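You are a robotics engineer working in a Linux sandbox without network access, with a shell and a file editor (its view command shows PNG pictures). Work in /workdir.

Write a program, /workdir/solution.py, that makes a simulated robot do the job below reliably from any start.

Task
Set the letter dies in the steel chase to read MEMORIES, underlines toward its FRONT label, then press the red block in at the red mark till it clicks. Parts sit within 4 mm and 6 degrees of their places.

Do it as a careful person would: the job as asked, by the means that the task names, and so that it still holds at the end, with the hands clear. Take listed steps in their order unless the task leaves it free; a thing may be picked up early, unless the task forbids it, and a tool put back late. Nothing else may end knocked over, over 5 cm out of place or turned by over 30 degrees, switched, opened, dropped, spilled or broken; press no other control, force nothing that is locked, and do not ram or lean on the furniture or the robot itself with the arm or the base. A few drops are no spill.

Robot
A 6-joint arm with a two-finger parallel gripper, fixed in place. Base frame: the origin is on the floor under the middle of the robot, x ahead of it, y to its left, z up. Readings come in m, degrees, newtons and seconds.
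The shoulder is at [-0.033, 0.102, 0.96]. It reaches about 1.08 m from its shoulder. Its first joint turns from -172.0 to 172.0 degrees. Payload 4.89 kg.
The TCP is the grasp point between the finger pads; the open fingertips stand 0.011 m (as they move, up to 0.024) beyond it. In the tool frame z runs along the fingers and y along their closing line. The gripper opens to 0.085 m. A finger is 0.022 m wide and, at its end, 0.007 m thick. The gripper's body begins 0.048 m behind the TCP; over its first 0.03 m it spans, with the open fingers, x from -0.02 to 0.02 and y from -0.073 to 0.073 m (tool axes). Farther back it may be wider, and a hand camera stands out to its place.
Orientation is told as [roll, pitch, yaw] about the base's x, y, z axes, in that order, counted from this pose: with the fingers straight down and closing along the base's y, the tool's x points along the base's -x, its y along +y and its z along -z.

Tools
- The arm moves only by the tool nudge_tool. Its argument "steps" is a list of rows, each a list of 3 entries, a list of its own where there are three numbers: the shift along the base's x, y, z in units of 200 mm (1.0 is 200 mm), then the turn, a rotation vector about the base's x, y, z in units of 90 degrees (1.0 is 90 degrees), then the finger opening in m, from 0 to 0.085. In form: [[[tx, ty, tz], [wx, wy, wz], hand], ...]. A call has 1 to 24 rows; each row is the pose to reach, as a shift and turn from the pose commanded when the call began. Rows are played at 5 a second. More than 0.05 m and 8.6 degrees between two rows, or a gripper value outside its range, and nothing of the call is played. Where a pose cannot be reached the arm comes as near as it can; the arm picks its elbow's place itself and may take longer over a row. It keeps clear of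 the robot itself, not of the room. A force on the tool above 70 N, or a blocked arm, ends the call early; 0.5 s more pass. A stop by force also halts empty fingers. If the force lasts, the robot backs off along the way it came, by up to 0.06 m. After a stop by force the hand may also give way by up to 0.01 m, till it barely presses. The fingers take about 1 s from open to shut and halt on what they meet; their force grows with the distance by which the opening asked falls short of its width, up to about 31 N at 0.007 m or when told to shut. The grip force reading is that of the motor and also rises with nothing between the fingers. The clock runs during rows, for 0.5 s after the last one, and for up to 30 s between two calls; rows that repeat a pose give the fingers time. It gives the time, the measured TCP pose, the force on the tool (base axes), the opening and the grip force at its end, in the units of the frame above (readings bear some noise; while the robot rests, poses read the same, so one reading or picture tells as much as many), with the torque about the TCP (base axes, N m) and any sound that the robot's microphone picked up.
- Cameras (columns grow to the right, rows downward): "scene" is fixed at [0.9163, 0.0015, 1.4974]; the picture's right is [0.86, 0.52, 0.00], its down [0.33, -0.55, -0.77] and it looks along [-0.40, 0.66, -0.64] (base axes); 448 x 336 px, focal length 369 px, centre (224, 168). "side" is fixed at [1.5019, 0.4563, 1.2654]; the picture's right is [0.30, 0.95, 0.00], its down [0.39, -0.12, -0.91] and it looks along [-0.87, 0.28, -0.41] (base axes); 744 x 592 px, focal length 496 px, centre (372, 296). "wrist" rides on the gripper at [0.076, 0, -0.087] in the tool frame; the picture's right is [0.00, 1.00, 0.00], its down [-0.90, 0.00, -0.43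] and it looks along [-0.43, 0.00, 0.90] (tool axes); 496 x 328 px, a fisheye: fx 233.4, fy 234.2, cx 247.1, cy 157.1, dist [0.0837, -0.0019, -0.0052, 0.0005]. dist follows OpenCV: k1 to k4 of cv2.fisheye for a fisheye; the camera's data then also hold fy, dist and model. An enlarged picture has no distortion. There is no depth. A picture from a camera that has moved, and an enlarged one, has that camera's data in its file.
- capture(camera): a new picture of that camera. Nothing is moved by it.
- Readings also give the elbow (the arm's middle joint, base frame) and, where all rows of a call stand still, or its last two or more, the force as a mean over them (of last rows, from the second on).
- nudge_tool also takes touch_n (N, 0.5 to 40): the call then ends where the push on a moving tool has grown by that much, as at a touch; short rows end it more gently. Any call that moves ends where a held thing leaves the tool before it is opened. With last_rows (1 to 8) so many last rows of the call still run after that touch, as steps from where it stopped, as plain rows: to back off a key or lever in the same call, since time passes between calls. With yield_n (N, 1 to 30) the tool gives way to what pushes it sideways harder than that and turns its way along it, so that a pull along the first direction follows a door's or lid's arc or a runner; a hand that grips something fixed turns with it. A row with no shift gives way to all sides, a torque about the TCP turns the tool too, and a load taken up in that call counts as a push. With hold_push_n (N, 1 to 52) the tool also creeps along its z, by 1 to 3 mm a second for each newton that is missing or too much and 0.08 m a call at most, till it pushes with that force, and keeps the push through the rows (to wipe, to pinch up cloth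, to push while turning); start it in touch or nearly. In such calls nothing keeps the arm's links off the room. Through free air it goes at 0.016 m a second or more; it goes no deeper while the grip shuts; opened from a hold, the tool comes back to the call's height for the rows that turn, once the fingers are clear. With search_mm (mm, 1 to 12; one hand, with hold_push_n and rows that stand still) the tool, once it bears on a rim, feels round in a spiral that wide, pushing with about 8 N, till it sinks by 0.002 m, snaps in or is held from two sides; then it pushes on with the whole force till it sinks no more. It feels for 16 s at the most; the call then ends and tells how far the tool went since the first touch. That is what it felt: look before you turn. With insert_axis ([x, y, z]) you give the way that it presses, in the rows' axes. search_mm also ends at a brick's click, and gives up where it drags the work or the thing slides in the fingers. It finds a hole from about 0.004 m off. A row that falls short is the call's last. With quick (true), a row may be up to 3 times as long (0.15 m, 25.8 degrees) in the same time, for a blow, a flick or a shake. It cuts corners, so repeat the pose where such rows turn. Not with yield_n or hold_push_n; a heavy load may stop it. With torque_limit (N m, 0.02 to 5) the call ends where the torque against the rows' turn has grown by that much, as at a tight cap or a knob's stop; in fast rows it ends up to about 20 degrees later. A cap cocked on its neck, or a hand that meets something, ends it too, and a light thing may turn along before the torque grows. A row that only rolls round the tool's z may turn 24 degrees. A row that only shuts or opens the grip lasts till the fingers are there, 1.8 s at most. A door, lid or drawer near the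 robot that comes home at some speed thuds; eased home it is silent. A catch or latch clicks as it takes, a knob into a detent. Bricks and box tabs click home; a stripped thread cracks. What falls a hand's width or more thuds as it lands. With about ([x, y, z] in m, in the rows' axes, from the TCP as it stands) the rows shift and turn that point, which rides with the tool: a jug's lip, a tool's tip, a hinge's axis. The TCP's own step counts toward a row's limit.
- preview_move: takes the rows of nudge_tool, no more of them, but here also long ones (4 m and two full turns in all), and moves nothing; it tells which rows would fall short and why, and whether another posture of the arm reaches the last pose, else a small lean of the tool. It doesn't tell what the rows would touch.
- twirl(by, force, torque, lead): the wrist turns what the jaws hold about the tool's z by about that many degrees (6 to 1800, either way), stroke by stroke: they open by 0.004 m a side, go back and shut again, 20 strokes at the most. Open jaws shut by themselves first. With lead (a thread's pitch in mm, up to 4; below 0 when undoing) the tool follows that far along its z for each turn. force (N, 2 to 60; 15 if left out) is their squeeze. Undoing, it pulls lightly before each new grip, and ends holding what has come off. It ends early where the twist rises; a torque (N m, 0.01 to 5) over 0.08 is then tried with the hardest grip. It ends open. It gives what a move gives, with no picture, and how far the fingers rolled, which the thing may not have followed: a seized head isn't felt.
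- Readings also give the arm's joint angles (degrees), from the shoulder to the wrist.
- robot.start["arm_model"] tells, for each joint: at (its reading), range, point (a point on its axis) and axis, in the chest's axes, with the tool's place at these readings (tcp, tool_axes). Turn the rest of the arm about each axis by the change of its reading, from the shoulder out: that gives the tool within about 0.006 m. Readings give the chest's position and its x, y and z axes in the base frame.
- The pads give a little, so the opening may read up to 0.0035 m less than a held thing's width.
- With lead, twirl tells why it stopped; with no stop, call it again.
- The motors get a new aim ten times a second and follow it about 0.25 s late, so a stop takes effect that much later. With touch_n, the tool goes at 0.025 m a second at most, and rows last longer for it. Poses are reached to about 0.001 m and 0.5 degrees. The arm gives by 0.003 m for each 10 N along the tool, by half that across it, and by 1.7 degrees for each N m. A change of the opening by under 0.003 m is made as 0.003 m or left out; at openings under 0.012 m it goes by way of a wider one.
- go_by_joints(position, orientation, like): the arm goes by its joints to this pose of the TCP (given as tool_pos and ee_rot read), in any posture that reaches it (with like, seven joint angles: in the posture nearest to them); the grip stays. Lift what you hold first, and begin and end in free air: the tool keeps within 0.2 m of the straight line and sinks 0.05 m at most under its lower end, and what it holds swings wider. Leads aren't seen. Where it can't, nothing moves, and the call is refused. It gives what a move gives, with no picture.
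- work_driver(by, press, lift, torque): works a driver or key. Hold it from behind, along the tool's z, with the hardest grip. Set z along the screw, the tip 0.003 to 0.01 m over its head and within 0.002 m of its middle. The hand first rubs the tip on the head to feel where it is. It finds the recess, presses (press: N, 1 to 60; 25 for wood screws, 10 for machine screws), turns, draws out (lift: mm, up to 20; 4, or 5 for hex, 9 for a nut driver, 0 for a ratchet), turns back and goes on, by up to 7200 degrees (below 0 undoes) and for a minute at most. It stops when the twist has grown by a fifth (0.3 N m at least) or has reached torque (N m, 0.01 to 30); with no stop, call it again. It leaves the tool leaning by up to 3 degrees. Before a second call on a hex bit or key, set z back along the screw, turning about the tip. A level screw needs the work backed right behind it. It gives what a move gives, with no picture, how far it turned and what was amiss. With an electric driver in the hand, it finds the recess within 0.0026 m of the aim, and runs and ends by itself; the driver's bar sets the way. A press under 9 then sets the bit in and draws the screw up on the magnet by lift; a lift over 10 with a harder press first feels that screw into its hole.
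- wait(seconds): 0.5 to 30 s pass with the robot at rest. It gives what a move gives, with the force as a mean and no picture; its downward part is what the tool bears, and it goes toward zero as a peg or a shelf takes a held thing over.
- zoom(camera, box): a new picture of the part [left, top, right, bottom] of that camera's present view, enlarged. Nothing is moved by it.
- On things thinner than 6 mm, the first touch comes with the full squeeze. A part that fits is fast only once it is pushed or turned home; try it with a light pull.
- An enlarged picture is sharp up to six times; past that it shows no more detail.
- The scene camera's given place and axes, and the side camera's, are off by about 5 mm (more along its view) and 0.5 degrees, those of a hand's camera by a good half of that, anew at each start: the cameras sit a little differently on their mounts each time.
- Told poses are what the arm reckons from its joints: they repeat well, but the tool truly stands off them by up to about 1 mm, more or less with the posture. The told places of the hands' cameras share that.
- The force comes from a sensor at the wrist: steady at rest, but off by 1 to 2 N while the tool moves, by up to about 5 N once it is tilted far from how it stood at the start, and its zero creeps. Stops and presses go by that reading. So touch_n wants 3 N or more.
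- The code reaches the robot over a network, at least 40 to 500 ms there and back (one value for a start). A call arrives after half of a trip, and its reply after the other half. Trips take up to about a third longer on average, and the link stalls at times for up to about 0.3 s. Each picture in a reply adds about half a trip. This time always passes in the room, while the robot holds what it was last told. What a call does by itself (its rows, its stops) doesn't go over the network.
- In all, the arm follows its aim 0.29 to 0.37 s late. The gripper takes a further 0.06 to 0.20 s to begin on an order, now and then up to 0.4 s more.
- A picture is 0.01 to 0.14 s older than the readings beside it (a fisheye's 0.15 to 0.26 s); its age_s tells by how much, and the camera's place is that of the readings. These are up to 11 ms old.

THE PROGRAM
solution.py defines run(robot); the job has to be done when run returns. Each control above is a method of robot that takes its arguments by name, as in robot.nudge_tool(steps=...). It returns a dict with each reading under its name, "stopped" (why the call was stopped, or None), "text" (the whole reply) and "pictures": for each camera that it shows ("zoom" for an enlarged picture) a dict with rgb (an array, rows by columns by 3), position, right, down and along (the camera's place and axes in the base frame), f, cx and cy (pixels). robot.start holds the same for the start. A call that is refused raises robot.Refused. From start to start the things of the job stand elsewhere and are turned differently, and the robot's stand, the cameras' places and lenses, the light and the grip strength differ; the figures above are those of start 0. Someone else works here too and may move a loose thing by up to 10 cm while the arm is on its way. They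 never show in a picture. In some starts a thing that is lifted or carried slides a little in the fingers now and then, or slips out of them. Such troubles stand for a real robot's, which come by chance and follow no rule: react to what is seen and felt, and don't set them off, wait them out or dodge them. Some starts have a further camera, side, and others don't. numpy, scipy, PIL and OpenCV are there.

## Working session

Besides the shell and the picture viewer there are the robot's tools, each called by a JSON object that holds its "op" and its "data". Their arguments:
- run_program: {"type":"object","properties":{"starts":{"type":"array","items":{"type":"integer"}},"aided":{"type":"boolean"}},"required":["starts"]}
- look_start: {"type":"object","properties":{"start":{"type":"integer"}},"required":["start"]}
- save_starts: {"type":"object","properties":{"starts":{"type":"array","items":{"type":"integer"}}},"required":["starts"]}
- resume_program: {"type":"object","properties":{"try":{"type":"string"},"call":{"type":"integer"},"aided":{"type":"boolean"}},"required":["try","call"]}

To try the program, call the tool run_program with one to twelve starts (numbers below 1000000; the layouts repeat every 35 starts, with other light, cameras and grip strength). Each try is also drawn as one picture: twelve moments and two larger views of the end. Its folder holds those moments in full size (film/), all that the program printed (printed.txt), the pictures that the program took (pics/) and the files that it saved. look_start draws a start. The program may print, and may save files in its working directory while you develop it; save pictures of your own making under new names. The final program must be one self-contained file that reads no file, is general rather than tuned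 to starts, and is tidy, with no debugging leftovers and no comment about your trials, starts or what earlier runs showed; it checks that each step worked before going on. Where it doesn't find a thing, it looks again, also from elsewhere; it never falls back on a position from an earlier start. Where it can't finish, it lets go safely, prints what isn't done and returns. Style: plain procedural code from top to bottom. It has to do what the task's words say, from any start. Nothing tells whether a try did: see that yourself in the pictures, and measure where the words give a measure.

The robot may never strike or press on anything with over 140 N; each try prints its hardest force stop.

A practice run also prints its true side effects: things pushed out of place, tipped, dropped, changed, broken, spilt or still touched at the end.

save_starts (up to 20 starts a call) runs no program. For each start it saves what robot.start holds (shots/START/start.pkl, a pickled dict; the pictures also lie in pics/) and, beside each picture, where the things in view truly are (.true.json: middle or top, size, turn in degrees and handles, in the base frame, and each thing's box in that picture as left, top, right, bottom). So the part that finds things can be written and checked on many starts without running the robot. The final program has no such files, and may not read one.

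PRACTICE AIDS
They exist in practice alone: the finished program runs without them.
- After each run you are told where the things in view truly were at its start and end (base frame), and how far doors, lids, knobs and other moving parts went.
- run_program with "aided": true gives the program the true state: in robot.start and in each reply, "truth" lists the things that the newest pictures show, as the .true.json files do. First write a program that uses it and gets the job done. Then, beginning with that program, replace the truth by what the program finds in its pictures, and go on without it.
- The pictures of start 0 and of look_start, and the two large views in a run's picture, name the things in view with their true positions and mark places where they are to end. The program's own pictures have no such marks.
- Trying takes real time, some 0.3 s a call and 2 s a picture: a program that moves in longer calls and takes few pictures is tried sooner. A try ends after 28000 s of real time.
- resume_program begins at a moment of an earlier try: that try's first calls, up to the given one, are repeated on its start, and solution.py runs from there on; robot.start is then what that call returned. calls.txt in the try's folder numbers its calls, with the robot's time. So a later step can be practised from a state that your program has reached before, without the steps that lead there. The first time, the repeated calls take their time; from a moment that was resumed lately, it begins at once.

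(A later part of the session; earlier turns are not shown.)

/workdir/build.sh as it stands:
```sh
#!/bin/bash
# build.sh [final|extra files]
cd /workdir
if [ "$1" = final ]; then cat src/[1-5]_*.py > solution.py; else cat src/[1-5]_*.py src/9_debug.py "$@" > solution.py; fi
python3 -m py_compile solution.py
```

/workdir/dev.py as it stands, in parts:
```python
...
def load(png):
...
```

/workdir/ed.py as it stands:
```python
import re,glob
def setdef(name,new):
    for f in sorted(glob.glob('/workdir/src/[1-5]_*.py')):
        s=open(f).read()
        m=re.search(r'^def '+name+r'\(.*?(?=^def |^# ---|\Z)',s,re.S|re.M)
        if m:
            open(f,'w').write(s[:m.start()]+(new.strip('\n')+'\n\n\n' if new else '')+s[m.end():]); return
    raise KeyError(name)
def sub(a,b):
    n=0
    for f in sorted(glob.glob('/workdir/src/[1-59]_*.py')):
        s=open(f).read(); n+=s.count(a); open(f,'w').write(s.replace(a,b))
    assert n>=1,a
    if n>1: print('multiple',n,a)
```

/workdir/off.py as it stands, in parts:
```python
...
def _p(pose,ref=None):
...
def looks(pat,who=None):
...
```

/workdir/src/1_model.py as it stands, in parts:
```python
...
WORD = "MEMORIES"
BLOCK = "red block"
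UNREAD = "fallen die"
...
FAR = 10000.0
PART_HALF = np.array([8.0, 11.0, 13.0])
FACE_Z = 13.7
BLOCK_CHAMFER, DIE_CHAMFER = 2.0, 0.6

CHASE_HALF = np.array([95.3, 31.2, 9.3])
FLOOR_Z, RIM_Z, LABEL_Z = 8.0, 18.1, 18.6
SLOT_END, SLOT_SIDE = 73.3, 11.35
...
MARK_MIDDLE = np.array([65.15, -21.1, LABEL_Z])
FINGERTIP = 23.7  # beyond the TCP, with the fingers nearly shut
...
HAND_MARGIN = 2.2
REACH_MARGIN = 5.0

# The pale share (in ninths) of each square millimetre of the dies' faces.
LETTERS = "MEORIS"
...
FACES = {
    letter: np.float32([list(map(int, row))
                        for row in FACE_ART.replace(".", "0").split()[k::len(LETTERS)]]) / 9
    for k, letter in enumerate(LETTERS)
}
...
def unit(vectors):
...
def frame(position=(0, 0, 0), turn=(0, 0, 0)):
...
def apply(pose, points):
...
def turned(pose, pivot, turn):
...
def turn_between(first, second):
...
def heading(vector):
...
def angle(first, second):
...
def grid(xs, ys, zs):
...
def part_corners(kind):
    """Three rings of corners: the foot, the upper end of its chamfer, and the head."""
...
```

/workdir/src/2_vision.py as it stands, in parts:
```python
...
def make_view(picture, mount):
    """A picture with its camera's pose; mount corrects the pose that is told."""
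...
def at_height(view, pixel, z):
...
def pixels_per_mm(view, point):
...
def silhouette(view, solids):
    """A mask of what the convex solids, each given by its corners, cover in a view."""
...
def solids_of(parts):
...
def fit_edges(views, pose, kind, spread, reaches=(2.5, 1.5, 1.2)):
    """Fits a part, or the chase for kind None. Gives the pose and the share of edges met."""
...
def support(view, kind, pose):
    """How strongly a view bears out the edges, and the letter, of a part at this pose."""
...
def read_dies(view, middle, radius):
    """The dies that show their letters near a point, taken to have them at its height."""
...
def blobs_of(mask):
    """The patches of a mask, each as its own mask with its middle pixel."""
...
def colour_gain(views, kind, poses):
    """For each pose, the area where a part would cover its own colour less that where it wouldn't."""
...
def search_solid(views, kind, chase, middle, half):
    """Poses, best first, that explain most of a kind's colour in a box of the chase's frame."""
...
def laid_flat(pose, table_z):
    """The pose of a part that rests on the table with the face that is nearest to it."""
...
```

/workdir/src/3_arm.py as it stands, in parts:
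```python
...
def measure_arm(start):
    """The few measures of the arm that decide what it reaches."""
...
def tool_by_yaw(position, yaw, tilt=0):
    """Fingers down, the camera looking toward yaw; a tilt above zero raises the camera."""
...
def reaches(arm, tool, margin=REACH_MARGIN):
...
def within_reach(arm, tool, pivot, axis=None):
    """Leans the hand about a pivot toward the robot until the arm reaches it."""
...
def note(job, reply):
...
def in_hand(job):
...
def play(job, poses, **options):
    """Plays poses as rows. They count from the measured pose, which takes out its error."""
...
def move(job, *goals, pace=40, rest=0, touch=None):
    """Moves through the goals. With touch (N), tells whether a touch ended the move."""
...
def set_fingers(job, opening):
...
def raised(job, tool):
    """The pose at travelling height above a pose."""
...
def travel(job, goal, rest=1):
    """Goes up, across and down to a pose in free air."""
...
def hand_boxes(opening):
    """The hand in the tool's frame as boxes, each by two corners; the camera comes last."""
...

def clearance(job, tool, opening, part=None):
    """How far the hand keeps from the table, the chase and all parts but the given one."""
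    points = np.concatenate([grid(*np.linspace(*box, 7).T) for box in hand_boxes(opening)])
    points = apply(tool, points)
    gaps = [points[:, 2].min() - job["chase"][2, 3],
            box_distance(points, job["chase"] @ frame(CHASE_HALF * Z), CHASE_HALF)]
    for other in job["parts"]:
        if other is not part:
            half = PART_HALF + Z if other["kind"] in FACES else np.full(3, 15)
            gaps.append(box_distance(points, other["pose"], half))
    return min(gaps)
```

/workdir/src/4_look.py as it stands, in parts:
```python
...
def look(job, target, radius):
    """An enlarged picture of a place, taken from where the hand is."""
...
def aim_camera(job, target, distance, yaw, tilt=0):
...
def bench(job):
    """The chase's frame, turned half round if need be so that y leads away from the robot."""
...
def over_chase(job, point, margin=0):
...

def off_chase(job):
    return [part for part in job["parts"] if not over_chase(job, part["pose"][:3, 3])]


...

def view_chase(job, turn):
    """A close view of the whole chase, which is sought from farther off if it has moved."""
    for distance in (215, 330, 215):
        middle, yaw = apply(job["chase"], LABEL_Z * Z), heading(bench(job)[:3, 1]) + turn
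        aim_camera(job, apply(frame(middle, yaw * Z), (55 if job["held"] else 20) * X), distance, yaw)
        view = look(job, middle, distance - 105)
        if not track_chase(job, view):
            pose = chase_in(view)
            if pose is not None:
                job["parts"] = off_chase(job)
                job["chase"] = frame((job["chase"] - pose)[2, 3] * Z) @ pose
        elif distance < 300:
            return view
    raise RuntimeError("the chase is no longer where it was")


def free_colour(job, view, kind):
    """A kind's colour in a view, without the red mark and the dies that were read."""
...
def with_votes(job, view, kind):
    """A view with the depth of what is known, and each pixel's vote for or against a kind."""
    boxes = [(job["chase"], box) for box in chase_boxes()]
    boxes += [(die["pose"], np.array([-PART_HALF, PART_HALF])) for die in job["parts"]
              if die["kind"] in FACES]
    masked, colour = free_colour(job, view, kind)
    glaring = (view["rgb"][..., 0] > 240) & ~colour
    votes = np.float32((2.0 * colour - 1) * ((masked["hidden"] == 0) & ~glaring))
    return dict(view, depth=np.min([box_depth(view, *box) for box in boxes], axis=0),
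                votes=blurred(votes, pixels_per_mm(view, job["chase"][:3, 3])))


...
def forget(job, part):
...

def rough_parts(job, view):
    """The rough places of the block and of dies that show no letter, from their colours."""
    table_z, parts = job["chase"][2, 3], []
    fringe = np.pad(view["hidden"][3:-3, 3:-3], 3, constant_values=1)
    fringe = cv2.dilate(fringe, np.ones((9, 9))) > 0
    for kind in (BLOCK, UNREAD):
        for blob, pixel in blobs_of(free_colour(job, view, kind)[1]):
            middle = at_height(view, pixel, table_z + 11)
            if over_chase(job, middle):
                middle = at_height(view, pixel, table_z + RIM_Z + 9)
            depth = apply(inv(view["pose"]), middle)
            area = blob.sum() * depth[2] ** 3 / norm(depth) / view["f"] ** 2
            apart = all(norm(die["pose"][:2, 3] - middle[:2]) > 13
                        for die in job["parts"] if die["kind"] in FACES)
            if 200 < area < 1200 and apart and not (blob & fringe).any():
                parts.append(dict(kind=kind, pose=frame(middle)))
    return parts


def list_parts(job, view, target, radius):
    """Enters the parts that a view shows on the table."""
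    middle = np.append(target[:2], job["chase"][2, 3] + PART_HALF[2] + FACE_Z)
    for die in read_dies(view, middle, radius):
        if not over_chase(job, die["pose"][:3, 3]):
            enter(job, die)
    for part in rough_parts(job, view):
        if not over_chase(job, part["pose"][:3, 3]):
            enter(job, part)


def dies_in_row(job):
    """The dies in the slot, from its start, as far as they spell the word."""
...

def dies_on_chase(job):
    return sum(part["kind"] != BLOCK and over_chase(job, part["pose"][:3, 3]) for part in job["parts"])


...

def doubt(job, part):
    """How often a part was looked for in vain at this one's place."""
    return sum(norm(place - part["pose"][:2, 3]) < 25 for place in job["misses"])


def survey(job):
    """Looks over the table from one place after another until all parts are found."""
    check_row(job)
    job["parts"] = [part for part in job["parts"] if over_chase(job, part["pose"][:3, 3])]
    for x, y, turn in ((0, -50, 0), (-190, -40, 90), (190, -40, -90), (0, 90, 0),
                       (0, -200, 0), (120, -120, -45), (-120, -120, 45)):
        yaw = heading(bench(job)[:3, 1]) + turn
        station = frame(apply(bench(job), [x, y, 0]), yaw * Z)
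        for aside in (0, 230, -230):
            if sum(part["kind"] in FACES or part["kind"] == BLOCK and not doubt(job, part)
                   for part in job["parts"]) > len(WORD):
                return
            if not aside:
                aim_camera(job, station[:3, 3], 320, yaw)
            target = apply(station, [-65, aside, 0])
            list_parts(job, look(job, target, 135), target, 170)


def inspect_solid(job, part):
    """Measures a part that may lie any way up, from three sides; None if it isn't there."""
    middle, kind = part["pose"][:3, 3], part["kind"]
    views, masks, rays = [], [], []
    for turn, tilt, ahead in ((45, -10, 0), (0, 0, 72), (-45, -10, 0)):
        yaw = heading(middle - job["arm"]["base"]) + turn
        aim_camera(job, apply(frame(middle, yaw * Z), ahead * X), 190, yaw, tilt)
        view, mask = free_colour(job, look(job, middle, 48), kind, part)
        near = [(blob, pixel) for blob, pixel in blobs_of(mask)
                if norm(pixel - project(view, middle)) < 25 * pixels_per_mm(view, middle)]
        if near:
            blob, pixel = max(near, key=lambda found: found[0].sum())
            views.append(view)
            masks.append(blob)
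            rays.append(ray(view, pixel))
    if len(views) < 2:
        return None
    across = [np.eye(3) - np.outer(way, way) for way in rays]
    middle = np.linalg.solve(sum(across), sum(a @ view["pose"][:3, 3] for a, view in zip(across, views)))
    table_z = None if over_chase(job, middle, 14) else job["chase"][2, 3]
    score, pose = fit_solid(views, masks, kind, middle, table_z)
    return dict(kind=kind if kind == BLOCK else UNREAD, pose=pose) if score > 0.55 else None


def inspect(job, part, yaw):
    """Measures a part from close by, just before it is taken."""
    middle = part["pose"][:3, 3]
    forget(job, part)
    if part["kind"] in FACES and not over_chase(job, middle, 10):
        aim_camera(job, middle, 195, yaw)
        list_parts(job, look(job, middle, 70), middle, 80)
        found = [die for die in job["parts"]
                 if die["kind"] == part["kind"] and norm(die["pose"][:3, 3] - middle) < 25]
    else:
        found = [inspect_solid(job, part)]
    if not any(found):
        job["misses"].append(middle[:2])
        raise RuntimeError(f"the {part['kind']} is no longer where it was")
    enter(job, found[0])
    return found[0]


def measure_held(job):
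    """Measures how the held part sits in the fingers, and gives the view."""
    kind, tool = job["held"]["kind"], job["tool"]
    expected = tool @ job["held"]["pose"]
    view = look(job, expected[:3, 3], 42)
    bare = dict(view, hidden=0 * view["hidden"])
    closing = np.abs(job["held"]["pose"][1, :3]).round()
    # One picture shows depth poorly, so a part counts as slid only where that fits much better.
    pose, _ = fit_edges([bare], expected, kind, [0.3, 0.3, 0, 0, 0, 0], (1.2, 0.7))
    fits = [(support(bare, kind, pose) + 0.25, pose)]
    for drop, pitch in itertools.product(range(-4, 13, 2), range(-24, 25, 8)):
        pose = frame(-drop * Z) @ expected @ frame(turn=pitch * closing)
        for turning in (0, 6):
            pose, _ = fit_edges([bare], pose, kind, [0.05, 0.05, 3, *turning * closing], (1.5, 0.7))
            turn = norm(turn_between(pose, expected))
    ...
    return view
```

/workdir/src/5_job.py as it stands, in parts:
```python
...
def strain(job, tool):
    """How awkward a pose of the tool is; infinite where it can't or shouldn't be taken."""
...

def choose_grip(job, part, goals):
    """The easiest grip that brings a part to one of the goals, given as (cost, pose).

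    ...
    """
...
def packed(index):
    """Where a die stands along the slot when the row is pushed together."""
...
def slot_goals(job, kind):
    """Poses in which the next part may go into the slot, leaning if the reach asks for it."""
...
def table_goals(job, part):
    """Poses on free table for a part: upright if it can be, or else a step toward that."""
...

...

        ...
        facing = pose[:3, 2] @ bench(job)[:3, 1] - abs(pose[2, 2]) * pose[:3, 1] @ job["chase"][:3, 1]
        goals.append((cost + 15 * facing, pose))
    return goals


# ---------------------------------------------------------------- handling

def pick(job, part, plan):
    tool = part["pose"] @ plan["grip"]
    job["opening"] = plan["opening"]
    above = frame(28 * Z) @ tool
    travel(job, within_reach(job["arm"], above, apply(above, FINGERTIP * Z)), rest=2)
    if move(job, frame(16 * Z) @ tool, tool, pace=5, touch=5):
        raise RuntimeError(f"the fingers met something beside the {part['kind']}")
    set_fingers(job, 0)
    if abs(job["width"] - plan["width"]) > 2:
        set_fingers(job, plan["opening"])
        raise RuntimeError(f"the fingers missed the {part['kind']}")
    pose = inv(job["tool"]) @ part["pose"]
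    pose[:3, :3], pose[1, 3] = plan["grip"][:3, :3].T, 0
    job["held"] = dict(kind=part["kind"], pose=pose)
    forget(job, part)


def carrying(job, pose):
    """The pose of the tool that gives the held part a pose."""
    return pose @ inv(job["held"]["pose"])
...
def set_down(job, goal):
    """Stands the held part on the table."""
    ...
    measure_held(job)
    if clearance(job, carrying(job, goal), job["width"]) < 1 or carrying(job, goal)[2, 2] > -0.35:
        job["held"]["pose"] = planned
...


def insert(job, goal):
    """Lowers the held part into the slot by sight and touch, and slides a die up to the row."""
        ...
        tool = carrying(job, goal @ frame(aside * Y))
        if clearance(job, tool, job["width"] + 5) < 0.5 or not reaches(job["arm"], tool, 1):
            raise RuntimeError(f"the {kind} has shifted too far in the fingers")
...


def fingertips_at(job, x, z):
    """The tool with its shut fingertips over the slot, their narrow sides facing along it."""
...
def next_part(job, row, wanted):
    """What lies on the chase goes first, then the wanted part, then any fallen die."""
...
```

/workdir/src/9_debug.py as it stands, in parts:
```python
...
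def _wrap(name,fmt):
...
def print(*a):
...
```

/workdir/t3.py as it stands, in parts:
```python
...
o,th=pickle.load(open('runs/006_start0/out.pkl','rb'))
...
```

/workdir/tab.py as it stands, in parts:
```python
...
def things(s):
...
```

View /workdir/m.jpg

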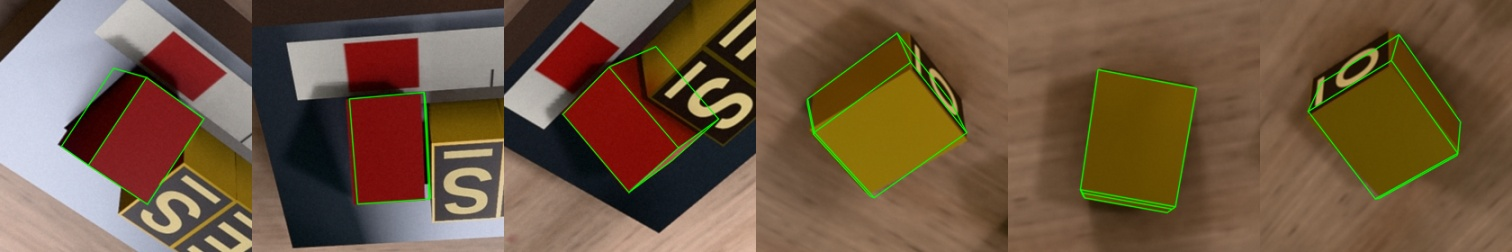

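```bash
cd /workdir && for s in 11 14; do echo == $s; awk '/choose_grip red/{f=1} f' runs/010_start$s/log.txt | grep -v "fit_solid\|survey\|check_row\|Looking again, as there\|-> None\|fit_edges\|stops so far" | sed 's/ cpu.*//; s/choose_grip red block/CG/; s/stop=//; s/, /,/g' | cut -c1-190 | awk 'NR<=34'; done
```

```text
== 11
[231 433.3s] CG [837.6,438.7,768.5] [-48.1,90.0,0.0] -> grip [-24.2,0.0,0.0] [-180.0,90.0,0.0] w22.0 o34.0 goal [-0.0,-140.0,8.0] [85.6,90.0,0.0]
[233 440.4s] play {'touch_n': 5} False tool [187.6,-43.2,32.2] [0.0,-0.2,-67.2] F [0.3,0.4,-0.4]
[237 448.5s] measure_held [0.0,0.3,-26.0] [180.0,90.0,0.0]
[238 453.2s] play {'touch_n': 5} True tool [0.2,-140.3,32.6] [0.4,0.1,94.6] F [0.5,-0.1,-0.3] part [-0.3,-140.4,6.6] [-76.0,89.6,-161.4]
[247 464.4s] CG [668.4,565.5,768.5] [149.6,90.0,0.0] -> grip [-21.0,0.0,12.1] [0.0,60.0,180.0] w22.0 o34.0 goal [-0.0,-140.0,13.0] [0.0,0.0,34.4]
[249 469.6s] play {'touch_n': 5} False tool [2.0,-152.8,28.9] [-0.2,-29.9,94.9] F [-1.2,-0.3,-0.8]
[253 477.1s] measure_held [-0.3,0.2,-24.6] [0.0,60.0,180.0]
[254 481.7s] play {'touch_n': 5} True tool [-18.0,-151.8,25.1] [-0.1,60.0,-145.9] F [-2.2,-0.7,-2.4] part [-0.1,-139.8,13.1] [0.0,-0.0,34.2]
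[263 493.0s] CG [668.9,566.5,773.5] [0.0,0.0,-29.9] -> grip [11.8,-0.0,27.2] [0.0,15.0,0.0] w22.0 o34.0 goal [64.1,-0.8,23.6] [8.0,0.0,0.0]
[265 499.4s] play {'touch_n': 5} False tool [8.9,-133.4,39.9] [-0.1,15.1,34.3] F [1.6,0.4,-0.6]
[268 503.3s] measure_held [-4.6,-0.2,-29.3] [-0.0,-15.0,0.0]
[269 506.2s] play {'touch_n': 5} False tool [76.2,-5.7,63.4] [8.3,14.6,2.0] F [0.2,-0.2,0.2] part [64.3,-2.1,36.5] [8.0,-0.2,-0.1]
[270 509.1s] play {'touch_n': 9} True tool [76.5,-4.6,50.4] [8.1,15.0,2.2] F [0.0,1.0,0.9] part [64.4,-1.2,23.5] [7.8,0.1,0.1]
[275 517.4s] play {'touch_n': 6} True tool [70.3,-4.4,59.4] [10.2,0.1,0.1] F [-0.5,0.0,-0.2]
   TEXT 276 heard: snap
[276 520.1s] play {'hold_push_n': 15} False tool [70.5,-3.6,58.1] [10.2,0.2,0.2] F [0.7,-6.1,12.9]
Done: the chase reads MEMORIES and the red block has clicked in.
== 14
[238 486.2s] CG [726.0,485.9,766.4] [107.8,90.0,0.0] -> grip [-21.0,0.0,12.1] [0.0,60.0,180.0] w22.0 o34.0 goal [-0.0,-160.0,13.0] [0.0,0.0,18.1]
[240 493.0s] play {'touch_n': 5} False tool [87.3,-163.8,29.0] [-0.1,-30.0,120.5] F [0.3,-0.8,0.2]
[243 499.3s] measure_held [-0.2,-0.2,-24.2] [0.0,60.0,180.0]
[244 504.0s] play {'touch_n': 5} True tool [-20.2,-167.3,26.7] [0.0,60.3,-161.9] F [-0.9,0.5,3.1] part [-0.2,-160.5,14.9] [0.0,-0.3,18.1]
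[253 516.6s] CG [665.6,541.6,771.4] [0.0,0.0,150.0] -> grip [0.0,0.0,24.2] [0.0,0.0,180.0] w22.0 o34.0 goal [-0.0,-160.0,13.0] [0.0,0.0,-11.9]
[255 526.3s] play {'touch_n': 5} False tool [-0.3,-161.5,37.8] [-0.3,-0.1,18.3] F [-0.3,-1.2,-0.2]
[259 534.2s] measure_held [-0.7,0.1,-24.8] [0.0,0.0,180.0]
[260 539.2s] play {'touch_n': 5} True tool [-0.6,-160.3,37.8] [-0.2,0.1,168.0] F [-0.0,-0.8,-0.3] part [0.0,-160.5,13.0] [0.2,-0.1,-12.0]
[269 550.0s] CG [666.6,541.2,771.4] [0.0,0.0,120.1] -> grip [4.5,0.0,24.2] [0.0,-0.0,0.0] w22.0 o34.0 goal [64.2,-2.3,26.0] [16.0,0.0,0.0]
[271 559.6s] play {'touch_n': 5} False tool [-4.6,-159.6,37.0] [-0.2,-0.1,168.1] F [-0.1,-0.9,0.1]
[275 567.7s] measure_held [-5.0,0.0,-24.4] [-0.0,0.0,-0.0]
[276 571.0s] play {'touch_n': 5} False tool [68.3,-12.1,61.9] [16.1,-0.2,-0.2] F [0.6,-1.2,-0.1] part [63.4,-5.2,38.5] [16.1,-0.2,-0.2]
[277 574.0s] play {'touch_n': 9} True tool [69.6,-8.3,49.5] [15.9,-0.1,0.2] F [0.2,-0.8,1.5] part [64.7,-1.6,26.1] [15.9,-0.1,0.2]
[282 582.6s] play {'touch_n': 6} True tool [69.9,-7.1,66.6] [16.1,0.0,-0.0] F [-0.1,-1.1,1.1]
[283 585.4s] play {'hold_push_n': 15} False tool [69.9,-5.0,66.9] [15.8,0.0,-0.0] F [-0.6,-8.2,13.9]
[284 588.2s] play {'hold_push_n': 28} False tool [69.8,-3.6,67.5] [16.0,0.0,0.1] F [-1.0,-11.9,25.4]
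[285 591.0s] play {'hold_push_n': 40} False tool [69.9,-0.4,68.8] [16.5,0.1,0.1] F [-1.8,-12.5,37.0]
[286 593.9s] play {'hold_push_n': 52} False tool [70.2,4.7,69.7] [17.4,0.1,0.1] F [-0.9,-8.6,51.4]
Looking again,as the red block didn't click.
[395 871.2s] CG [825.4,595.6,785.4] [151.5,6.6,127.5] -> grip [0.0,0.0,-30.2] [180.0,0.0,180.0] w22.0 o28.0 goal [-0.0,-160.0,13.0] [-180.0,0.0,-177.1]
[397 878.7s] play {'touch_n': 5} False tool [61.0,-20.1,53.2] [28.5,-6.6,-4.9] F [-0.1,-0.3,0.8]
[400 882.3s] measure_held [-0.8,0.2,-30.3] [180.0,0.0,180.0]
[401 886.9s] play {'touch_n': 5} True tool [1.0,-160.0,48.7] [0.0,0.4,3.0] F [-0.3,-0.4,0.0] part [0.0,-159.8,18.4] [-180.0,-0.4,-177.0]
[410 900.6s] CG [668.1,545.4,771.4] [0.0,0.0,135.0] -> grip [0.0,0.0,24.2] [0.0,0.0,180.0] w22.0 o34.0 goal [-0.0,-160.0,13.0] [0.0,0.0,-12.1]
[412 910.9s] play {'touch_n': 5} False tool [-2.7,-157.3,36.7] [0.0,-0.2,3.1] F [0.8,-1.1,0.0]
[416 918.9s] measure_held [-0.3,-0.1,-23.9] [0.0,0.0,180.0]
[417 923.9s] play {'touch_n': 5} True tool [-0.3,-159.4,36.8] [0.3,0.1,167.8] F [-0.1,-0.7,0.1] part [-0.0,-159.5,12.9] [-0.3,-0.1,-12.2]
[426 934.6s] CG [667.2,541.7,771.4] [0.0,0.0,-59.5] -> grip [-4.5,-0.0,24.2] [0.0,0.0,180.0] w22.0 o34.0 goal [64.1,-2.3,26.0] [-16.0,0.0,180.0]
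[428 944.4s] play {'touch_n': 5} False tool [-4.4,-159.4,36.9] [-0.1,-0.1,168.6] F [-0.0,-0.6,-0.5]
[432 952.7s] measure_held [-5.1,-0.0,-24.1] [0.0,0.0,180.0]
[433 956.0s] play {'touch_n': 5} False tool [68.5,-12.1,61.9] [16.0,-0.0,0.2] F [0.5,-0.7,-0.1] part [63.3,-5.5,38.7] [-16.0,0.0,-179.8]
[434 959.0s] play {'touch_n': 9} True tool [69.5,-8.2,49.5] [16.0,0.0,0.1] F [0.2,-1.0,0.5] part [64.4,-1.6,26.3] [-16.0,0.0,-179.9]
[439 966.7s] play {'touch_n': 6} True tool [69.6,-6.3,67.2] [16.7,-0.1,-0.0] F [-0.1,-0.7,0.8]
[440 969.5s] play {'hold_push_n': 15} False tool [70.2,-5.2,65.1] [16.5,0.1,-0.0] F [-0.8,-7.5,13.0]
```

```bash
cd /workdir && cat > e3.py <<'E'
from ed import *
setdef('fit_solid','''
def fit_solid(views, kind, chase, pose):
    """Refines a part's rough pose by its edges. Gives a merit to compare rivals by, and the pose."""
    flat, spread = laid_flat(pose, chase[2, 3]), np.array([2, 2, 2, 6, 6, 6])
    nearly_flat = norm(turn_between(pose, flat)) < 15 and abs((pose - flat)[2, 3]) < 4
    if nearly_flat or any(np.abs(inv(chase) @ pose)[:2, 3] > CHASE_HALF[:2] + 18):
        up = np.abs(flat[2, :3]).round()
        pose, spread = flat, spread * np.append(1 - up, up)
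    pose, met = fit_edges(views, pose, kind, spread, (2, 1.2, 0.8))
    merits = []
    for view in views:
        votes = view["votes"] * silhouette(view, [apply(pose, part_corners(kind))])
        merits.append(votes.sum() / pixels_per_mm(view, pose[:3, 3]) ** 2
                      + 100 * (met + support(view, kind, pose)))
    return np.mean(merits) + colour_gain(views, kind, pose[None])[0], pose
''')
setdef('box_distance','''
def placed(pose, boxes):
    """Boxes, given by two corners in a pose's frame, each as its middle and three half edges."""
    halves = np.abs(boxes[:, 1] - boxes[:, 0])[:, :, None] / 2 * pose[:3, :3].T
    return np.concatenate([apply(pose, boxes.mean(axis=1, keepdims=True)), halves], axis=1)


def least_gap(first, second):
    """The least gap between two sets of placed boxes, by their separating axes."""
    first, second = np.broadcast_arrays(first[:, None], second[None])
    edges = np.concatenate([first[:, :, 1:], second[:, :, 1:]], axis=2)
    crossed = np.cross(edges[:, :, :3].repeat(3, axis=2), edges[:, :, [3, 4, 5] * 3])
    axes = unit(np.concatenate([edges, crossed], axis=2))
    apart = np.abs((axes * (first - second)[:, :, :1]).sum(axis=3))
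    return (apart - np.abs(axes @ edges.swapaxes(2, 3)).sum(axis=3)).max(axis=2).min()
''')
sub('FACE_Z = 13.7\n','FACE_Z = 13.7\nPART_BOX = np.array([-PART_HALF, [*PART_HALF[:2], FACE_Z]])\n')
sub('''    boxes += [(die["pose"], np.array([-PART_HALF, PART_HALF])) for die in job["parts"]
              if die["kind"] in FACES]''','''    boxes += [(die["pose"], PART_BOX) for die in job["parts"] if die["kind"] in FACES]''')
setdef('clearance','''
def obstacles(job, part=None):
    """The table, the chase and all parts but the given one, as placed boxes."""
    fixed = np.array([[[-FAR, -FAR, -100], [FAR, FAR, 0]], CHASE_HALF * [[-1, -1, 0], [1, 1, 2]]])
    boxes = [placed(job["chase"], fixed)]
    for other in job["parts"]:
        box = PART_BOX if other["kind"] in FACES else 15 * np.sign(PART_BOX)
        if other is not part:
            boxes.append(placed(other["pose"], box[None]))
    return np.concatenate(boxes)


def clearance(boxes, tool, opening):
    return least_gap(boxes, placed(tool, hand_boxes(opening)))
''')
setdef('off_chase','''
def on_chase(job):
    return [part for part in job["parts"] if over_chase(job, part["pose"][:3, 3])]


def off_chase(job):
    return [part for part in job["parts"] if not over_chase(job, part["pose"][:3, 3])]
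''')
setdef('dies_on_chase','')
setdef('doubt','')
sub('def view_chase(job, turn):','def view_chase(job, turn, tilt):')
sub('''        aim_camera(job, apply(frame(middle, yaw * Z), (55 if job["held"] else 20) * X), distance, yaw)
''','''        ahead = 55 if job["held"] else 20
        aim_camera(job, apply(frame(middle, yaw * Z), ahead * X), distance, yaw, tilt)
''')
setdef('enter','''
def apart(first, second):
    return norm((first["pose"] - second["pose"])[:2, 3])


def enter(job, part):
    """Puts a part on the list in place of whatever loose part was known there."""
    job["parts"] = [other for other in job["parts"] if "seat" in other
                    or apart(other, part) > (12 if other["kind"] in FACES else 20)] + [part]
''')
setdef('rough_parts','''
def doubt(job, part):
    """How often a part was looked for in vain at this one's place."""
    return sum(apart(missed, part) < 25 for missed in job["misses"])


def rough_parts(job, view):
    """The rough places on the table of the block and of dies that show no letter."""
    fringe = np.pad(view["hidden"][3:-3, 3:-3], 3, constant_values=1)
    fringe = cv2.dilate(fringe, np.ones((9, 9))) > 0
    parts = []
    for kind in (BLOCK, UNREAD):
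        for blob, pixel in blobs_of(free_colour(job, view, kind)[1]):
            middle = at_height(view, pixel, job["chase"][2, 3] + 11)
            sight = apply(inv(view["pose"]), middle)
            area = blob.sum() * sight[2] ** 3 / norm(sight) / view["f"] ** 2
            x, y, _ = apply(inv(bench(job)), middle)
            if 200 < area < 1200 and abs(x) < 400 and -380 < y < 200 and not (blob & fringe).any():
                parts.append(dict(kind=kind, pose=frame(middle)))
    dies = [die for die in job["parts"] if die["kind"] in FACES]
    return [part for part in parts if all(apart(part, die) > 13 for die in dies)]
''')
setdef('list_parts','''
def list_parts(job, target, radius):
    """Enters the parts that are seen on the table round a point."""
    view = look(job, target, 0.8 * radius)
    view["hidden"] += silhouette(view, solids_of(on_chase(job)))
    middle = np.append(target[:2], job["chase"][2, 3] + PART_HALF[2] + FACE_Z)
    for die in read_dies(view, middle, radius):
        if not over_chase(job, die["pose"][:3, 3], 5):
            enter(job, die)
    for part in rough_parts(job, view):
        if not over_chase(job, part["pose"][:3, 3]):
            enter(job, part)
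''')
setdef('check_row','''
def read_chase(job, view):
    """Enters the dies that show their letters on the chase; those in the slot get a seat."""
    for die in read_dies(view, apply(job["chase"], (FLOOR_Z + PART_HALF[2] + FACE_Z) * Z), 100):
        local = inv(job["chase"]) @ die["pose"]
        if abs(local[0, 3]) < SLOT_END - 6 and abs(local[1, 3]) < 1.3 and angle(local[:3, 0], X) < 5:
            die["seat"] = local[0, 3]
        if over_chase(job, die["pose"][:3, 3]) and seat_is_free(job, die):
            enter(job, die)


def seat_is_free(job, die):
    return all(apart(die, other) > 12 for other in job["parts"] if "seat" in other)


def check_row(job, thorough=False):
    """Enters what is in and on the chase; from three sides if that isn't just the known row."""
    before, views = on_chase(job), []
    for turn, tilt in ((0, 0), (60, -10), (-60, -10)):
        views.append(view_chase(job, turn, tilt))
        if len(views) == 1:
            job["parts"] = off_chase(job)
        read_chase(job, views[-1])
        if len(dies_in_row(job)) == len(on_chase(job)) >= len(before) and not thorough:
            return
    # A die that had a seat and is no longer read keeps it only if a stray part may cover it.
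    read, strays = job["parts"], []
    job["parts"] = read + [die for die in before if "seat" in die and seat_is_free(job, die)]
    for kind in (BLOCK, UNREAD):
        poses, gain = search_solid([with_votes(job, view, kind) for view in views], kind,
                                   job["chase"], 28 * Z, CHASE_HALF + 18)
        stray = dict(kind=kind, pose=poses[0])
        if gain > LEAST_GAIN and doubt(job, stray) < 2:
            strays.append(stray)
    job["parts"] = job["parts"] if strays else read
    for stray in strays:
        enter(job, stray)
''')
setdef('survey','''
def survey(job):
    """Looks at the chase, then over the table from place after place until all parts are found."""
    check_row(job, thorough=True)
    job["parts"] = [part for part in job["parts"] if over_chase(job, part["pose"][:3, 3], 15)]
    for x, y, turn in ((0, -50, 0), (-190, -40, 90), (190, -40, -90), (0, 90, 0),
                       (0, -200, 0), (120, -120, -45), (-120, -120, 45)):
        yaw = heading(bench(job)[:3, 1]) + turn
        station = frame(apply(bench(job), [x, y, 0]), yaw * Z)
        for aside in (0, 230, -230):
            kinds = [part["kind"] for part in job["parts"]
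                     if part["kind"] in FACES or not doubt(job, part)]
            if BLOCK in kinds and len(kinds) - kinds.count(BLOCK) >= len(WORD):
                return
            if not aside:
                aim_camera(job, station[:3, 3], 320, yaw)
            list_parts(job, apply(station, [-65, aside, 0]), 170)
''')
setdef('inspect_solid','''
def inspect_solid(job, kind, middle):
    """Measures a part that may lie any way up, from several sides; None if it isn't there."""
    stations = [(110, -5, 0), (45, -10, 0), (0, 0, 72), (-45, -10, 0), (-110, -5, 0)]
    chase, views = job["chase"], []
    for turn, tilt, ahead in stations if over_chase(job, middle, 25) else stations[1:-1]:
        yaw = heading(middle - job["arm"]["base"]) + turn
        aim_camera(job, apply(frame(middle, yaw * Z), ahead * X), 190, yaw, tilt)
        views.append(with_votes(job, look(job, middle, 48), kind))
    poses, gain = search_solid(views, kind, chase, apply(inv(chase), middle), np.array([20, 20, 30]))
    if gain < LEAST_GAIN:
        return None
    _, pose = max((fit_solid(views, kind, chase, pose) for pose in poses), key=lambda fit: fit[0])
    return dict(kind=kind, pose=pose)
''')
setdef('inspect','''
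def inspect(job, part, yaw):
    """Measures a part from close by, by its letter or else by its shape."""
    middle = part["pose"][:3, 3]
    forget(job, part)
    if part["kind"] != BLOCK and not over_chase(job, middle, 5):
        aim_camera(job, middle, 195, yaw)
        list_parts(job, middle, 86)
        for die in job["parts"]:
            if die["kind"] in FACES and apart(die, part) < (25 if die["kind"] == part["kind"] else 13):
                return die
    found = inspect_solid(job, BLOCK if part["kind"] == BLOCK else UNREAD, middle)
    if not found:
        job["misses"].append(part)
        raise RuntimeError(f"the {part['kind']} is no longer where it was")
    enter(job, found)
    return found
''')
sub('REACH_MARGIN = 5.0\n','REACH_MARGIN = 5.0\nLEAST_GAIN = 50.0  # square millimetres of its colour that make a part count as seen\n')
setdef('choose_grip','''
def centred_grips(job, part):
    """Poses of the tool in a part's frame with their costs: on its faces, or else on its edges."""
    grips = []
    for closing, pitch in itertools.product((Y, -Y, X, -X, Z, -Z), range(0, 360, 5)):
        approach = apply(frame(turn=pitch * closing), np.roll(closing, 1))
        grip = frame(-FINGERTIP * approach)
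        grip[:3, :3] = np.column_stack([np.cross(closing, approach), closing, approach])
        grips.append((10 * (closing[1] == 0), grip))
    middle = part["pose"][:3, 3]
    for yaw, lean in itertools.product(range(0, 360, 10), (0, 12, 25)):
        tool = turned(tool_by_yaw(middle + FINGERTIP * Z, yaw), middle, lean * bench(job)[:3, 0])
        grip = inv(part["pose"]) @ tool
        skew, slant, _ = np.sort(np.abs(grip[:3, 1]))
        grips.append((EDGE_GRIP_COST + 400 * skew + 100 * slant, grip))
    return [(cost + strain(job, part["pose"] @ grip), grip) for cost, grip in grips]


def bite(grip):
    """The share that the pads cover of what they close on, on the worse side."""
    points = (np.indices((11, 11, 11)).reshape(3, -1).T / 5 - 1) * PART_HALF
    x, y, z = apply(inv(grip), points).T
    covered = (np.abs(x) < 11.2) & (z < FINGERTIP - 1.5)
    return min(covered[side * y > (side * y).max() - 1].mean() for side in (1, -1))


def free_grips(boxes, pose, centred, offsets):
    """The shifts of a centred grip that leave the hand room to take a part at this pose."""
    width = 2 * PART_HALF @ np.abs(centred[:3, 1])
    for back, offset in itertools.product((0.5, 2.5, 4.5, 6.5, 8.5, -2.5), offsets):
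        grip = frame(offset) @ centred @ frame(-back * Z)
        share = bite(grip)
        if share > 0.15 and clearance(boxes, pose @ grip, width) > 1:
            cost = 0.5 * abs(back) + 0.2 * norm(offset) + 150 * max(0.3 - share, 0)
            for extra, margin, penalty in ((12, HAND_MARGIN, 0), (6, HAND_MARGIN, 3), (5, 1, 100)):
                if clearance(boxes, pose @ grip, width + extra) > margin:
                    yield dict(cost=cost + penalty, grip=grip, width=width, opening=width + extra)
                    break


def choose_grip(job, part, goals, limit=np.inf):
    """The easiest way, if any costs less than the limit, to bring a part to one of the goals."""
    boxes, best = obstacles(job, part), None
    for taking, centred in sorted(centred_grips(job, part), key=lambda option: option[0]):
        if taking >= limit:
            break
        ends = [(taking + cost + strain(job, goal @ centred), goal) for cost, goal in goals]
        ends = sorted((end for end in ends if end[0] < limit), key=lambda end: end[0])
        offsets = np.outer((0, 4.5, -4.5, 8, -8), centred[:3, 0])
        for plan in free_grips(boxes, part["pose"], centred, offsets) if ends else []:
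            for cost, goal in ends:
                if cost + plan["cost"] < limit and may_end(job, boxes, goal, plan):
                    limit, best = cost + plan["cost"], dict(plan, goal=goal)
    return best
''')
sub('def choose_grip(','''def may_end(job, boxes, goal, plan):
    """Whether the hand has room at a goal, and in the slot to slide the part up to the row."""
    tool = goal @ plan["grip"]
    if over_chase(job, goal[:3, 3]) and plan["width"] > 19:
        neighbour = placed(frame(-2 * PART_HALF[0] * job["chase"][:3, 0]) @ goal, PART_BOX[None])
        if clearance(neighbour, tool, plan["width"] - 4) < 1.2:
            return False
    return clearance(boxes, tool, plan["width"] + 5) > HAND_MARGIN and reaches(job["arm"], tool)


def choose_grip(''')
sub('REACH_MARGIN = 5.0\n','REACH_MARGIN = 5.0\nEDGE_GRIP_COST = 500.0\n')
sub('''        goals.append((cost + 15 * facing, pose))
    return goals''','''        goals.append((cost + 15 * facing, pose))
    unturned = part["pose"].copy()
    unturned[:3, 3] = spot + Z * (PART_HALF @ np.abs(unturned[2, :3]))
    return goals + [(300, unturned)]''')
setdef('pick','''
def pick(job, part, plan):
    tool = part["pose"] @ plan["grip"]
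    up = unit(Z - tool[2, 1] * tool[:3, 1])
    above = frame(28 * up) @ tool
    job["opening"] = plan["opening"]
    travel(job, within_reach(job["arm"], above, apply(above, FINGERTIP * Z)), rest=2)
    if move(job, frame(16 * up) @ tool, tool, pace=5, touch=5) and norm((tool - job["tool"])[:3, 3]) > 2:
        raise RuntimeError(f"the fingers met something beside the {part['kind']}")
    set_fingers(job, 0)
    on_faces = np.abs(plan["grip"][:3, 1]).max() > 0.9999
    if not (plan["width"] if on_faces else 2 * PART_HALF[0]) - 2 < job["width"] < plan["width"] + 2:
        set_fingers(job, plan["opening"])
        raise RuntimeError(f"the fingers missed the {part['kind']}")
    pose = inv(job["tool"]) @ part["pose"]
    pose[:3, :3], pose[1, 3] = plan["grip"][:3, :3].T, 0
    job["held"], job["clicks"] = dict(kind=part["kind"], pose=pose), 0
    forget(job, part)
''')
sub('clearance(job, carrying(job, goal), job["width"]) < 1 or carrying(job, goal)[2, 2] > -0.35','clearance(obstacles(job), tool, job["width"]) < 1 or tool[2, 2] > -0.35')
sub('''    measure_held(job)
    if clearance(obst''','''    measure_held(job)
    tool = carrying(job, goal)
    if clearance(obst''')
sub('clearance(job, tool, job["width"] + 5) < 0.5','clearance(obstacles(job), tool, job["width"] + 5) < 0.5')
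setdef('fingertips_at','''
def fingertips_at(job, x, y, z):
    """The tool with its shut fingertips over the slot, their narrow sides facing along it.

    y and z place the edge that is toward the robot, which is the lowest if the hand must lean.
    """
    along, away = bench(job)[:3, :2].T
    edge = apply(job["chase"], [x, 0, z]) + y * away
    tool = tool_by_yaw(edge + 11 * away + FINGERTIP * Z, heading(along))
    return within_reach(job["arm"], tool, edge, along)
''')
E
grep -n "tool_by_yaw(position" -A3 src/3_arm.py | head; python3 -c "
exec(open('/workdir/off.py').read()); print(tool_by_yaw(0*X,0).round(2))"
```

```text
38:def tool_by_yaw(position, yaw, tilt=0):
39-    """Fingers down, the camera looking toward yaw; a tilt above zero raises the camera."""
40-    return frame(position, yaw * Z) @ frame(turn=(180 + tilt) * Y)
41-
[[-1.  0.  0.  0.]
 [ 0.  1.  0.  0.]
 [-0.  0. -1.  0.]
 [ 0.  0.  0.  1.]]
```

```bash
cd /workdir && sed -i 's/edge + 11 \* away/edge + 7.5 * away/' e3.py && cat >> e3.py <<'E'
setdef('release','''
def tip_upright(job):
    """Stands up a part that went into the slot leaning, with the finger that it leans toward."""
    back = job["tool"] @ frame(-7 * Z)
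    tips = apply(inv(bench(job)) @ back, grid([0], [-job["width"] / 2, job["width"] / 2], [FINGERTIP]))
    way = -SLOT_SIDE - tips[:, 1].min()
    move(job, back, frame(way * bench(job)[:3, 1]) @ back, pace=2, rest=2, touch=6)


def release(job):
    part, job["held"] = in_hand(job), None
    set_fingers(job, job["width"] + 5)
    if over_chase(job, part["pose"][:3, 3]) and angle(part["pose"][:3, 2], Z) > 5:
        tip_upright(job)
    move(job, job["tool"] @ frame(-14 * Z), pace=7)
    move(job, raised(job, job["tool"]))
    enter(job, part)
''')
setdef('close_up','''
def close_up(job, row):
    """Pushes the last die of the row along the slot until all stand together."""
    behind = PART_HALF[0] + 11
    start, end = row[-1]["seat"] + behind + 3, packed(len(row) - 1) + behind - 4
    job["opening"] = 0
    travel(job, fingertips_at(job, start, -7.5, 48), rest=3)
    if move(job, fingertips_at(job, start, -7.5, RIM_Z + 3.5), pace=5, touch=5):
        raise RuntimeError("the fingers met something behind the row")
    move(job, fingertips_at(job, end, -7.5, RIM_Z + 3.5), pace=1.5, touch=8)
    clear = frame(3 * job["chase"][:3, 0]) @ job["tool"]
    move(job, clear, raised(job, clear))
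''')
setdef('press_block','''
def press_block(job):
    """Presses on the block with the shut fingers, ever harder, until it clicks."""
    x, y, top = MARK_MIDDLE[0] + 5, -3, FLOOR_Z + 2 * PART_HALF[2]
    job["opening"] = 0
    travel(job, fingertips_at(job, x, y, top + 18), rest=3)
    touched = move(job, fingertips_at(job, x, y, top - 6), pace=2, touch=6)
    for force in (15, 28, 40, 52):
        wedged = force > 15 and (job["tool"] - fingertips_at(job, x, y, top))[2, 3] > 4.5
        if touched and not wedged and not job["clicks"]:
            play(job, [job["tool"]] * 10, hold_push_n=force, insert_axis=[0, 0, -1])
    move(job, frame(40 * Z) @ job["tool"], pace=8)
    if not job["clicks"]:
        raise RuntimeError("the red block didn't click")
''')
setdef('at_mark','''
def at_mark(job, block):
    local = inv(job["chase"]) @ block["pose"]
    foot = apply(local, -PART_HALF * Z)
    return (norm(foot[:2] - [MARK_MIDDLE[0], 0]) < 4 and foot[2] < RIM_Z - 4
            and angle(local[:3, 2], Z) < 12 and abs(local[0, 0]) > 0.98)


def plan_for_slot(job, part):
    """A part that lies goes straight into the slot only if that is easy."""
    limit = EDGE_GRIP_COST if part["pose"][2, 2] > 0.9 else 180
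    return choose_grip(job, part, slot_goals(job, part["kind"]), limit)
''')
setdef('advance','''
def advance(job):
    """Does the next step of the job."""
    row = dies_in_row(job)
    wanted = WORD[len(row)] if len(row) < len(WORD) else BLOCK
    part = next_part(job, row, wanted)
    slack = row[-1]["seat"] - packed(len(row) - 1) if row else 0
    if slack > (2 if job["closed"] == len(row) else 1) and not over_chase(job, part["pose"][:3, 3], 5):
        close_up(job, row)
        job["closed"] = len(row)
        check_row(job)
        return
    plan = part["kind"] == wanted != BLOCK and plan_for_slot(job, part)
    sight = -(part["pose"] @ plan["grip"])[:3, 0] if plan else bench(job)[:3, 1]
    part = inspect(job, part, heading(sight))
    if part["kind"] in FACES and part["kind"] != wanted:
        return
    if not (part["kind"] == wanted == BLOCK and at_mark(job, part)):
        plan = part["kind"] == wanted and plan_for_slot(job, part)
        plan = plan or choose_grip(job, part, table_goals(job, part))
        if not plan:
            raise RuntimeError(f"there is no way to grip the {part['kind']}")
        pick(job, part, plan)
        if not over_chase(job, plan["goal"][:3, 3]):
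            set_down(job, plan["goal"])
            return
        insert(job, plan["goal"])
    if wanted == BLOCK:
        press_block(job)
    check_row(job)


def finished(job):
    return (job["clicks"] and len(dies_in_row(job)) == len(WORD)
            and any(part["kind"] == BLOCK for part in on_chase(job)))
''')
sub('''            upset = False
            if advance(job):
                print(f"Done: the chase reads {WORD} and the red block has clicked in.")
                return
''','''            upset = False
            if finished(job):
                print(f"Done: the chase reads {WORD} and the red block has clicked in.")
                return
            advance(job)
''')
sub('''_wrap('fit_solid',lambda a,k,r:f"{a[2]} n={len(a[0])} {r[0]:.2f} {_p(r[1])}")''','''_wrap('search_solid',lambda a,k,r:f"{a[1]} n={len(a[0])} {r[1]:.0f} {_p(r[0][0],a[2])}")
_wrap('inspect_solid',lambda a,k,r:f"{a[1]} {r and _p(r['pose'],a[0]['chase'])}")''')
sub("and 'changed by as much' not in l","and 'changed by as much' not in l and 'stops so far' not in l")
E
python3 e3.py && ./build.sh && ls t*.py && cat > t11.py <<'E'
exec(open('off.py').read())
from tab import things
S=pickle.load(open('solids.pkl','rb')); R=pickle.load(open('fits.pkl','rb')); W=np.array([1,1,1,0,1])
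J={l['run']:l['job'] for l in looks('011') if l['case']}
NROW={'011_start0':2,'011_start1':2,'011_start13':4,'011_start2':3,'011_start5':3}
for i in range(8):
    run,kind,m,F=R[i]; job=J[run]; ch=job['chase']; p=max(F,key=lambda f:f[0]@W)[1]
    part=dict(kind=kind,pose=p)
    job['parts']=[q for q in off_chase(job) if apart(q,part)>20]+[dict(kind=WORD[i],seat=packed(i),pose=ch@frame([packed(i),0,21])) for i in range(NROW[run])]
    t=time.time(); r=choose_grip(job,part,table_goals(job,part))
    print(i,f'{time.time()-t:.1f}',_p(p,ch),r and (round(r['cost']),round(r['width']),round(r['opening']),round(bite(r['grip']),2),_p(p@r['grip']@frame(turn=180*Y),ch),round(angle(r['goal'][:3,2],Z))))
E
python3 t11.py; cat tab.py | head -20
```

```text
t1.py
t10.py
t2.py
t3.py
t4.py
t5.py
t6.py
t7.py
t7b.py
t8.py
t9.py
tab.py
0 0.4 [-0.5, -14.7, 26.4] [174.7, -87.8, -54.5] (1, 22, 34, np.float64(0.3), '[0.0, -15.5, 50.5] [0.2, -2.2, 120.2]', 90)
1 0.2 [-11.8, 3.8, 21.6] [-0.5, 47.0, 89.1] (3, 22, 34, np.float64(0.3), '[-11.9, 9.2, 47.6] [0.3, -2.0, -90.6]', 0)
2 0.1 [-49.2, 11.2, 47.9] [-0.3, -0.7, -54.5] (0, 22, 34, np.float64(0.45), '[-48.0, 9.8, 72.0] [0.3, -4.3, 125.5]', 0)
3 0.4 [50.3, 2.4, 21.6] [-1.3, -57.9, -89.8] (0, 22, 34, np.float64(0.34), '[50.6, -0.6, 45.6] [0.7, -7.1, 89.0]', 90)
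4 0.1 [53.5, 0.3, 31.6] [-0.1, 0.3, -43.7] (0, 22, 34, np.float64(0.45), '[53.6, 0.2, 55.8] [0.1, -0.3, 136.3]', 0)
5 0.1 [-6.5, -15.8, 32.0] [-0.2, 0.5, 20.7] (1, 22, 34, np.float64(0.41), '[-2.2, -14.1, 56.2] [-0.2, 0.5, 20.7]', 0)
6 0.5 [84.7, 49.3, 11.0] [90.0, 0.0, -64.7] (2, 26, 38, np.float64(0.31), '[81.3, 56.5, 35.2] [0.0, -0.0, 115.3]', 90)
7 0.4 [-54.7, 3.8, 42.2] [-90.6, 89.5, -55.3] (0, 22, 34, np.float64(0.34), '[-44.9, 11.0, 63.1] [0.6, -30.0, -145.0]', 0)
import json,pickle,glob,numpy as np
def things(s):
    th={}
    for f in sorted(glob.glob(f'shots/{s}/pics/*.true.json')):
        for t in json.load(open(f))['things']: th[(t['name'],tuple(t['centre']))]=t
    return list(th.values())
if __name__=='__main__':
  for s in range(35):
    d=pickle.load(open(f'shots/{s}/start.pkl','rb')); th=things(s)
    b=np.array(d['arm_model']['point'][0][:2]); ch=[t for t in th if t['name']=='steel chase'][0]
    c=np.array(ch['centre'][:2]); y=np.radians(ch['yaw']); E=np.array([[np.cos(y),np.sin(y)],[-np.sin(y),np.cos(y)]])
    P=np.array([t['centre'][:2] for t in th if t['name']=='letter die']+[t['centre'][:2] for t in th if t['name']=='locking block']); L=(P-c)@E.T
    D=np.linalg.norm(P[:,None]-P,axis=2)+np.eye(len(P)); r=np.linalg.norm(P-b,axis=1)
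    gap=np.linalg.norm(np.maximum(np.abs(L)-[.095,.031],0),axis=1).min()
    print(s,b,'slot r',np.round([np.linalg.norm(c+k*.065*E[0]-b) for k in(-1,1)],3),'skew',round((np.degrees(y-np.arctan2(*(c-b)[::-1]))+180)%180-90),'die r',r[:8].min().round(2),r[:8].max().round(3),'blk',r[8].round(3),'sep',D.min().round(3),'gap',gap.round(3),'x',L[:,0].min().round(2),L[:,0].max().round(2),'y',L[:,1].min().round(2),L[:,1].max().round(2))
```

```bash
cd /workdir && cat > t12.py <<'E'
exec(open('off.py').read())
from tab import things
rng=np.random.default_rng(1)
def mk(s):
    d=pickle.load(open(f'shots/{s}/start.pkl','rb')); th=things(s)
    job=dict(arm=measure_arm(d),clicks=0,parts=[],misses=[]); note(job,d); job['eye']=inv(job['tool'])@make_view(d['pictures']['wrist'],frame())['told']
    ch=[t for t in th if t['name']=='steel chase'][0]; job['chase']=frame([*1000*np.array(ch['centre'][:2]),760],ch['yaw']*Z)
    dies=[t for t in th if t['name']=='letter die']
    job['parts']=[dict(kind=k,pose=frame([*1000*np.array(t['centre'][:2]),773],t['yaw']*Z)) for k,t in zip(WORD,dies)]
    b=[t for t in th if t['name']=='locking block'][0]
    job['parts'].append(dict(kind=BLOCK,pose=frame(1000*np.array(b['centre']),b['yaw']*Z)@frame(turn=b['tilt']*-Y)))
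    pl=[p['pose'][:3,3] for p in job['parts']]+list(apply(job['chase'],grid((-1,1),(-1,1),[0])*CHASE_HALF)); job['ground']=cv2.convexHull(np.float32(pl)[:,:2].copy())
    return job
def seat(job,i): job['parts'][i]=dict(kind=WORD[i],seat=packed(i),pose=job['chase']@frame([packed(i),0,21]))
def route(job,part,kind):
    out=''
    for k in range(5):
        if part['kind']==UNREAD and part['pose'][2,2]>.99 and not over_chase(job,part['pose'][:3,3]): part['kind']=kind
        r=part['kind']!=UNREAD and plan_for_slot(job,part)
        if r:
            l=round(angle(r['goal'][:3,2],Z)); t=round(angle((r['goal']@r['grip'])[:3,2],-Z))
            return out+('W' if r['width']>19 else 'n')+(str(t) if t else '')+(f'L{l}' if l else '')+('!' if r['cost']>20 else '')
        r=choose_grip(job,part,table_goals(job,part))
        if not r: return out+'NONE'
        out+='t' if np.abs(r['grip'][:3,1]).max()>.9999 else 'e'; part['pose']=laid_flat(r['goal'],760)
    return out+'LOOP'
if __name__=='__main__':
  for s in range(35):
    job=mk(s); o=[]; t=time.time()
    for i in range(9):
        o.append(route(job,job['parts'][i],None))
        if i<8: seat(job,i)
    print(s,' '.join(o),f'{time.time()-t:.0f}s')
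E
python3 t12.py
```

```text
0 W W W W W W W W W 1s
1 W W W W W W10L1 W W5 tW5 1s
2 W W W W W W W W W 1s
3 W W W W W W W W1L1 W10 1s
4 W W W W W W W W W 1s
5 W W W W W W W W tW60! 2s
6 W W W W W W W W W60! 1s
7 W W W W W W W W tW 1s
8 W W W W W W W W W 1s
9 W W W W W W W W W 1s
10 W W W W W W W W tW 1s
11 n20 n20 n20 n15 n15 n15 tn15 n15 ttW13L9 3s
12 W W W W W W W W W60! 1s
13 W W5 W W W W5 W10 n10 tW10L2 2s
14 n20 n20 n20 tn20 n20 n20 n20 n20 tW16L16 4s
15 W W W W W W W W W 1s
16 W W W W W W5 W W W 1s
17 W W W W W W W W tW 1s
18 W W W W W W W W W60! 1s
19 W W W W5 W1L1 W10 W5L1 n5 tW10L2 2s
20 W W W W W W W W W 1s
21 W10 W5 W5 W W W W W W 1s
22 W W W W W W W W tW60! 1s
23 W W W W W W W W W 1s
24 W W W W W W W W W60! 1s
25 n5 W1L1 W1L1 W1L1 W5L1 W10L1 W10L1 n5 W10L3 1s
26 W W W W W W W W W60! 1s
27 W W W W W W W W W60! 1s
28 W W W W W W W W W 1s
29 W W W W W W W W tW 1s
30 W W W W W W W W W 1s
31 W W W W W W W W W 1s
32 W W W W W W W W ttW 2s
33 W W W W W W W W W16L6 2s
34 W W W W W W W W tW 1s
```

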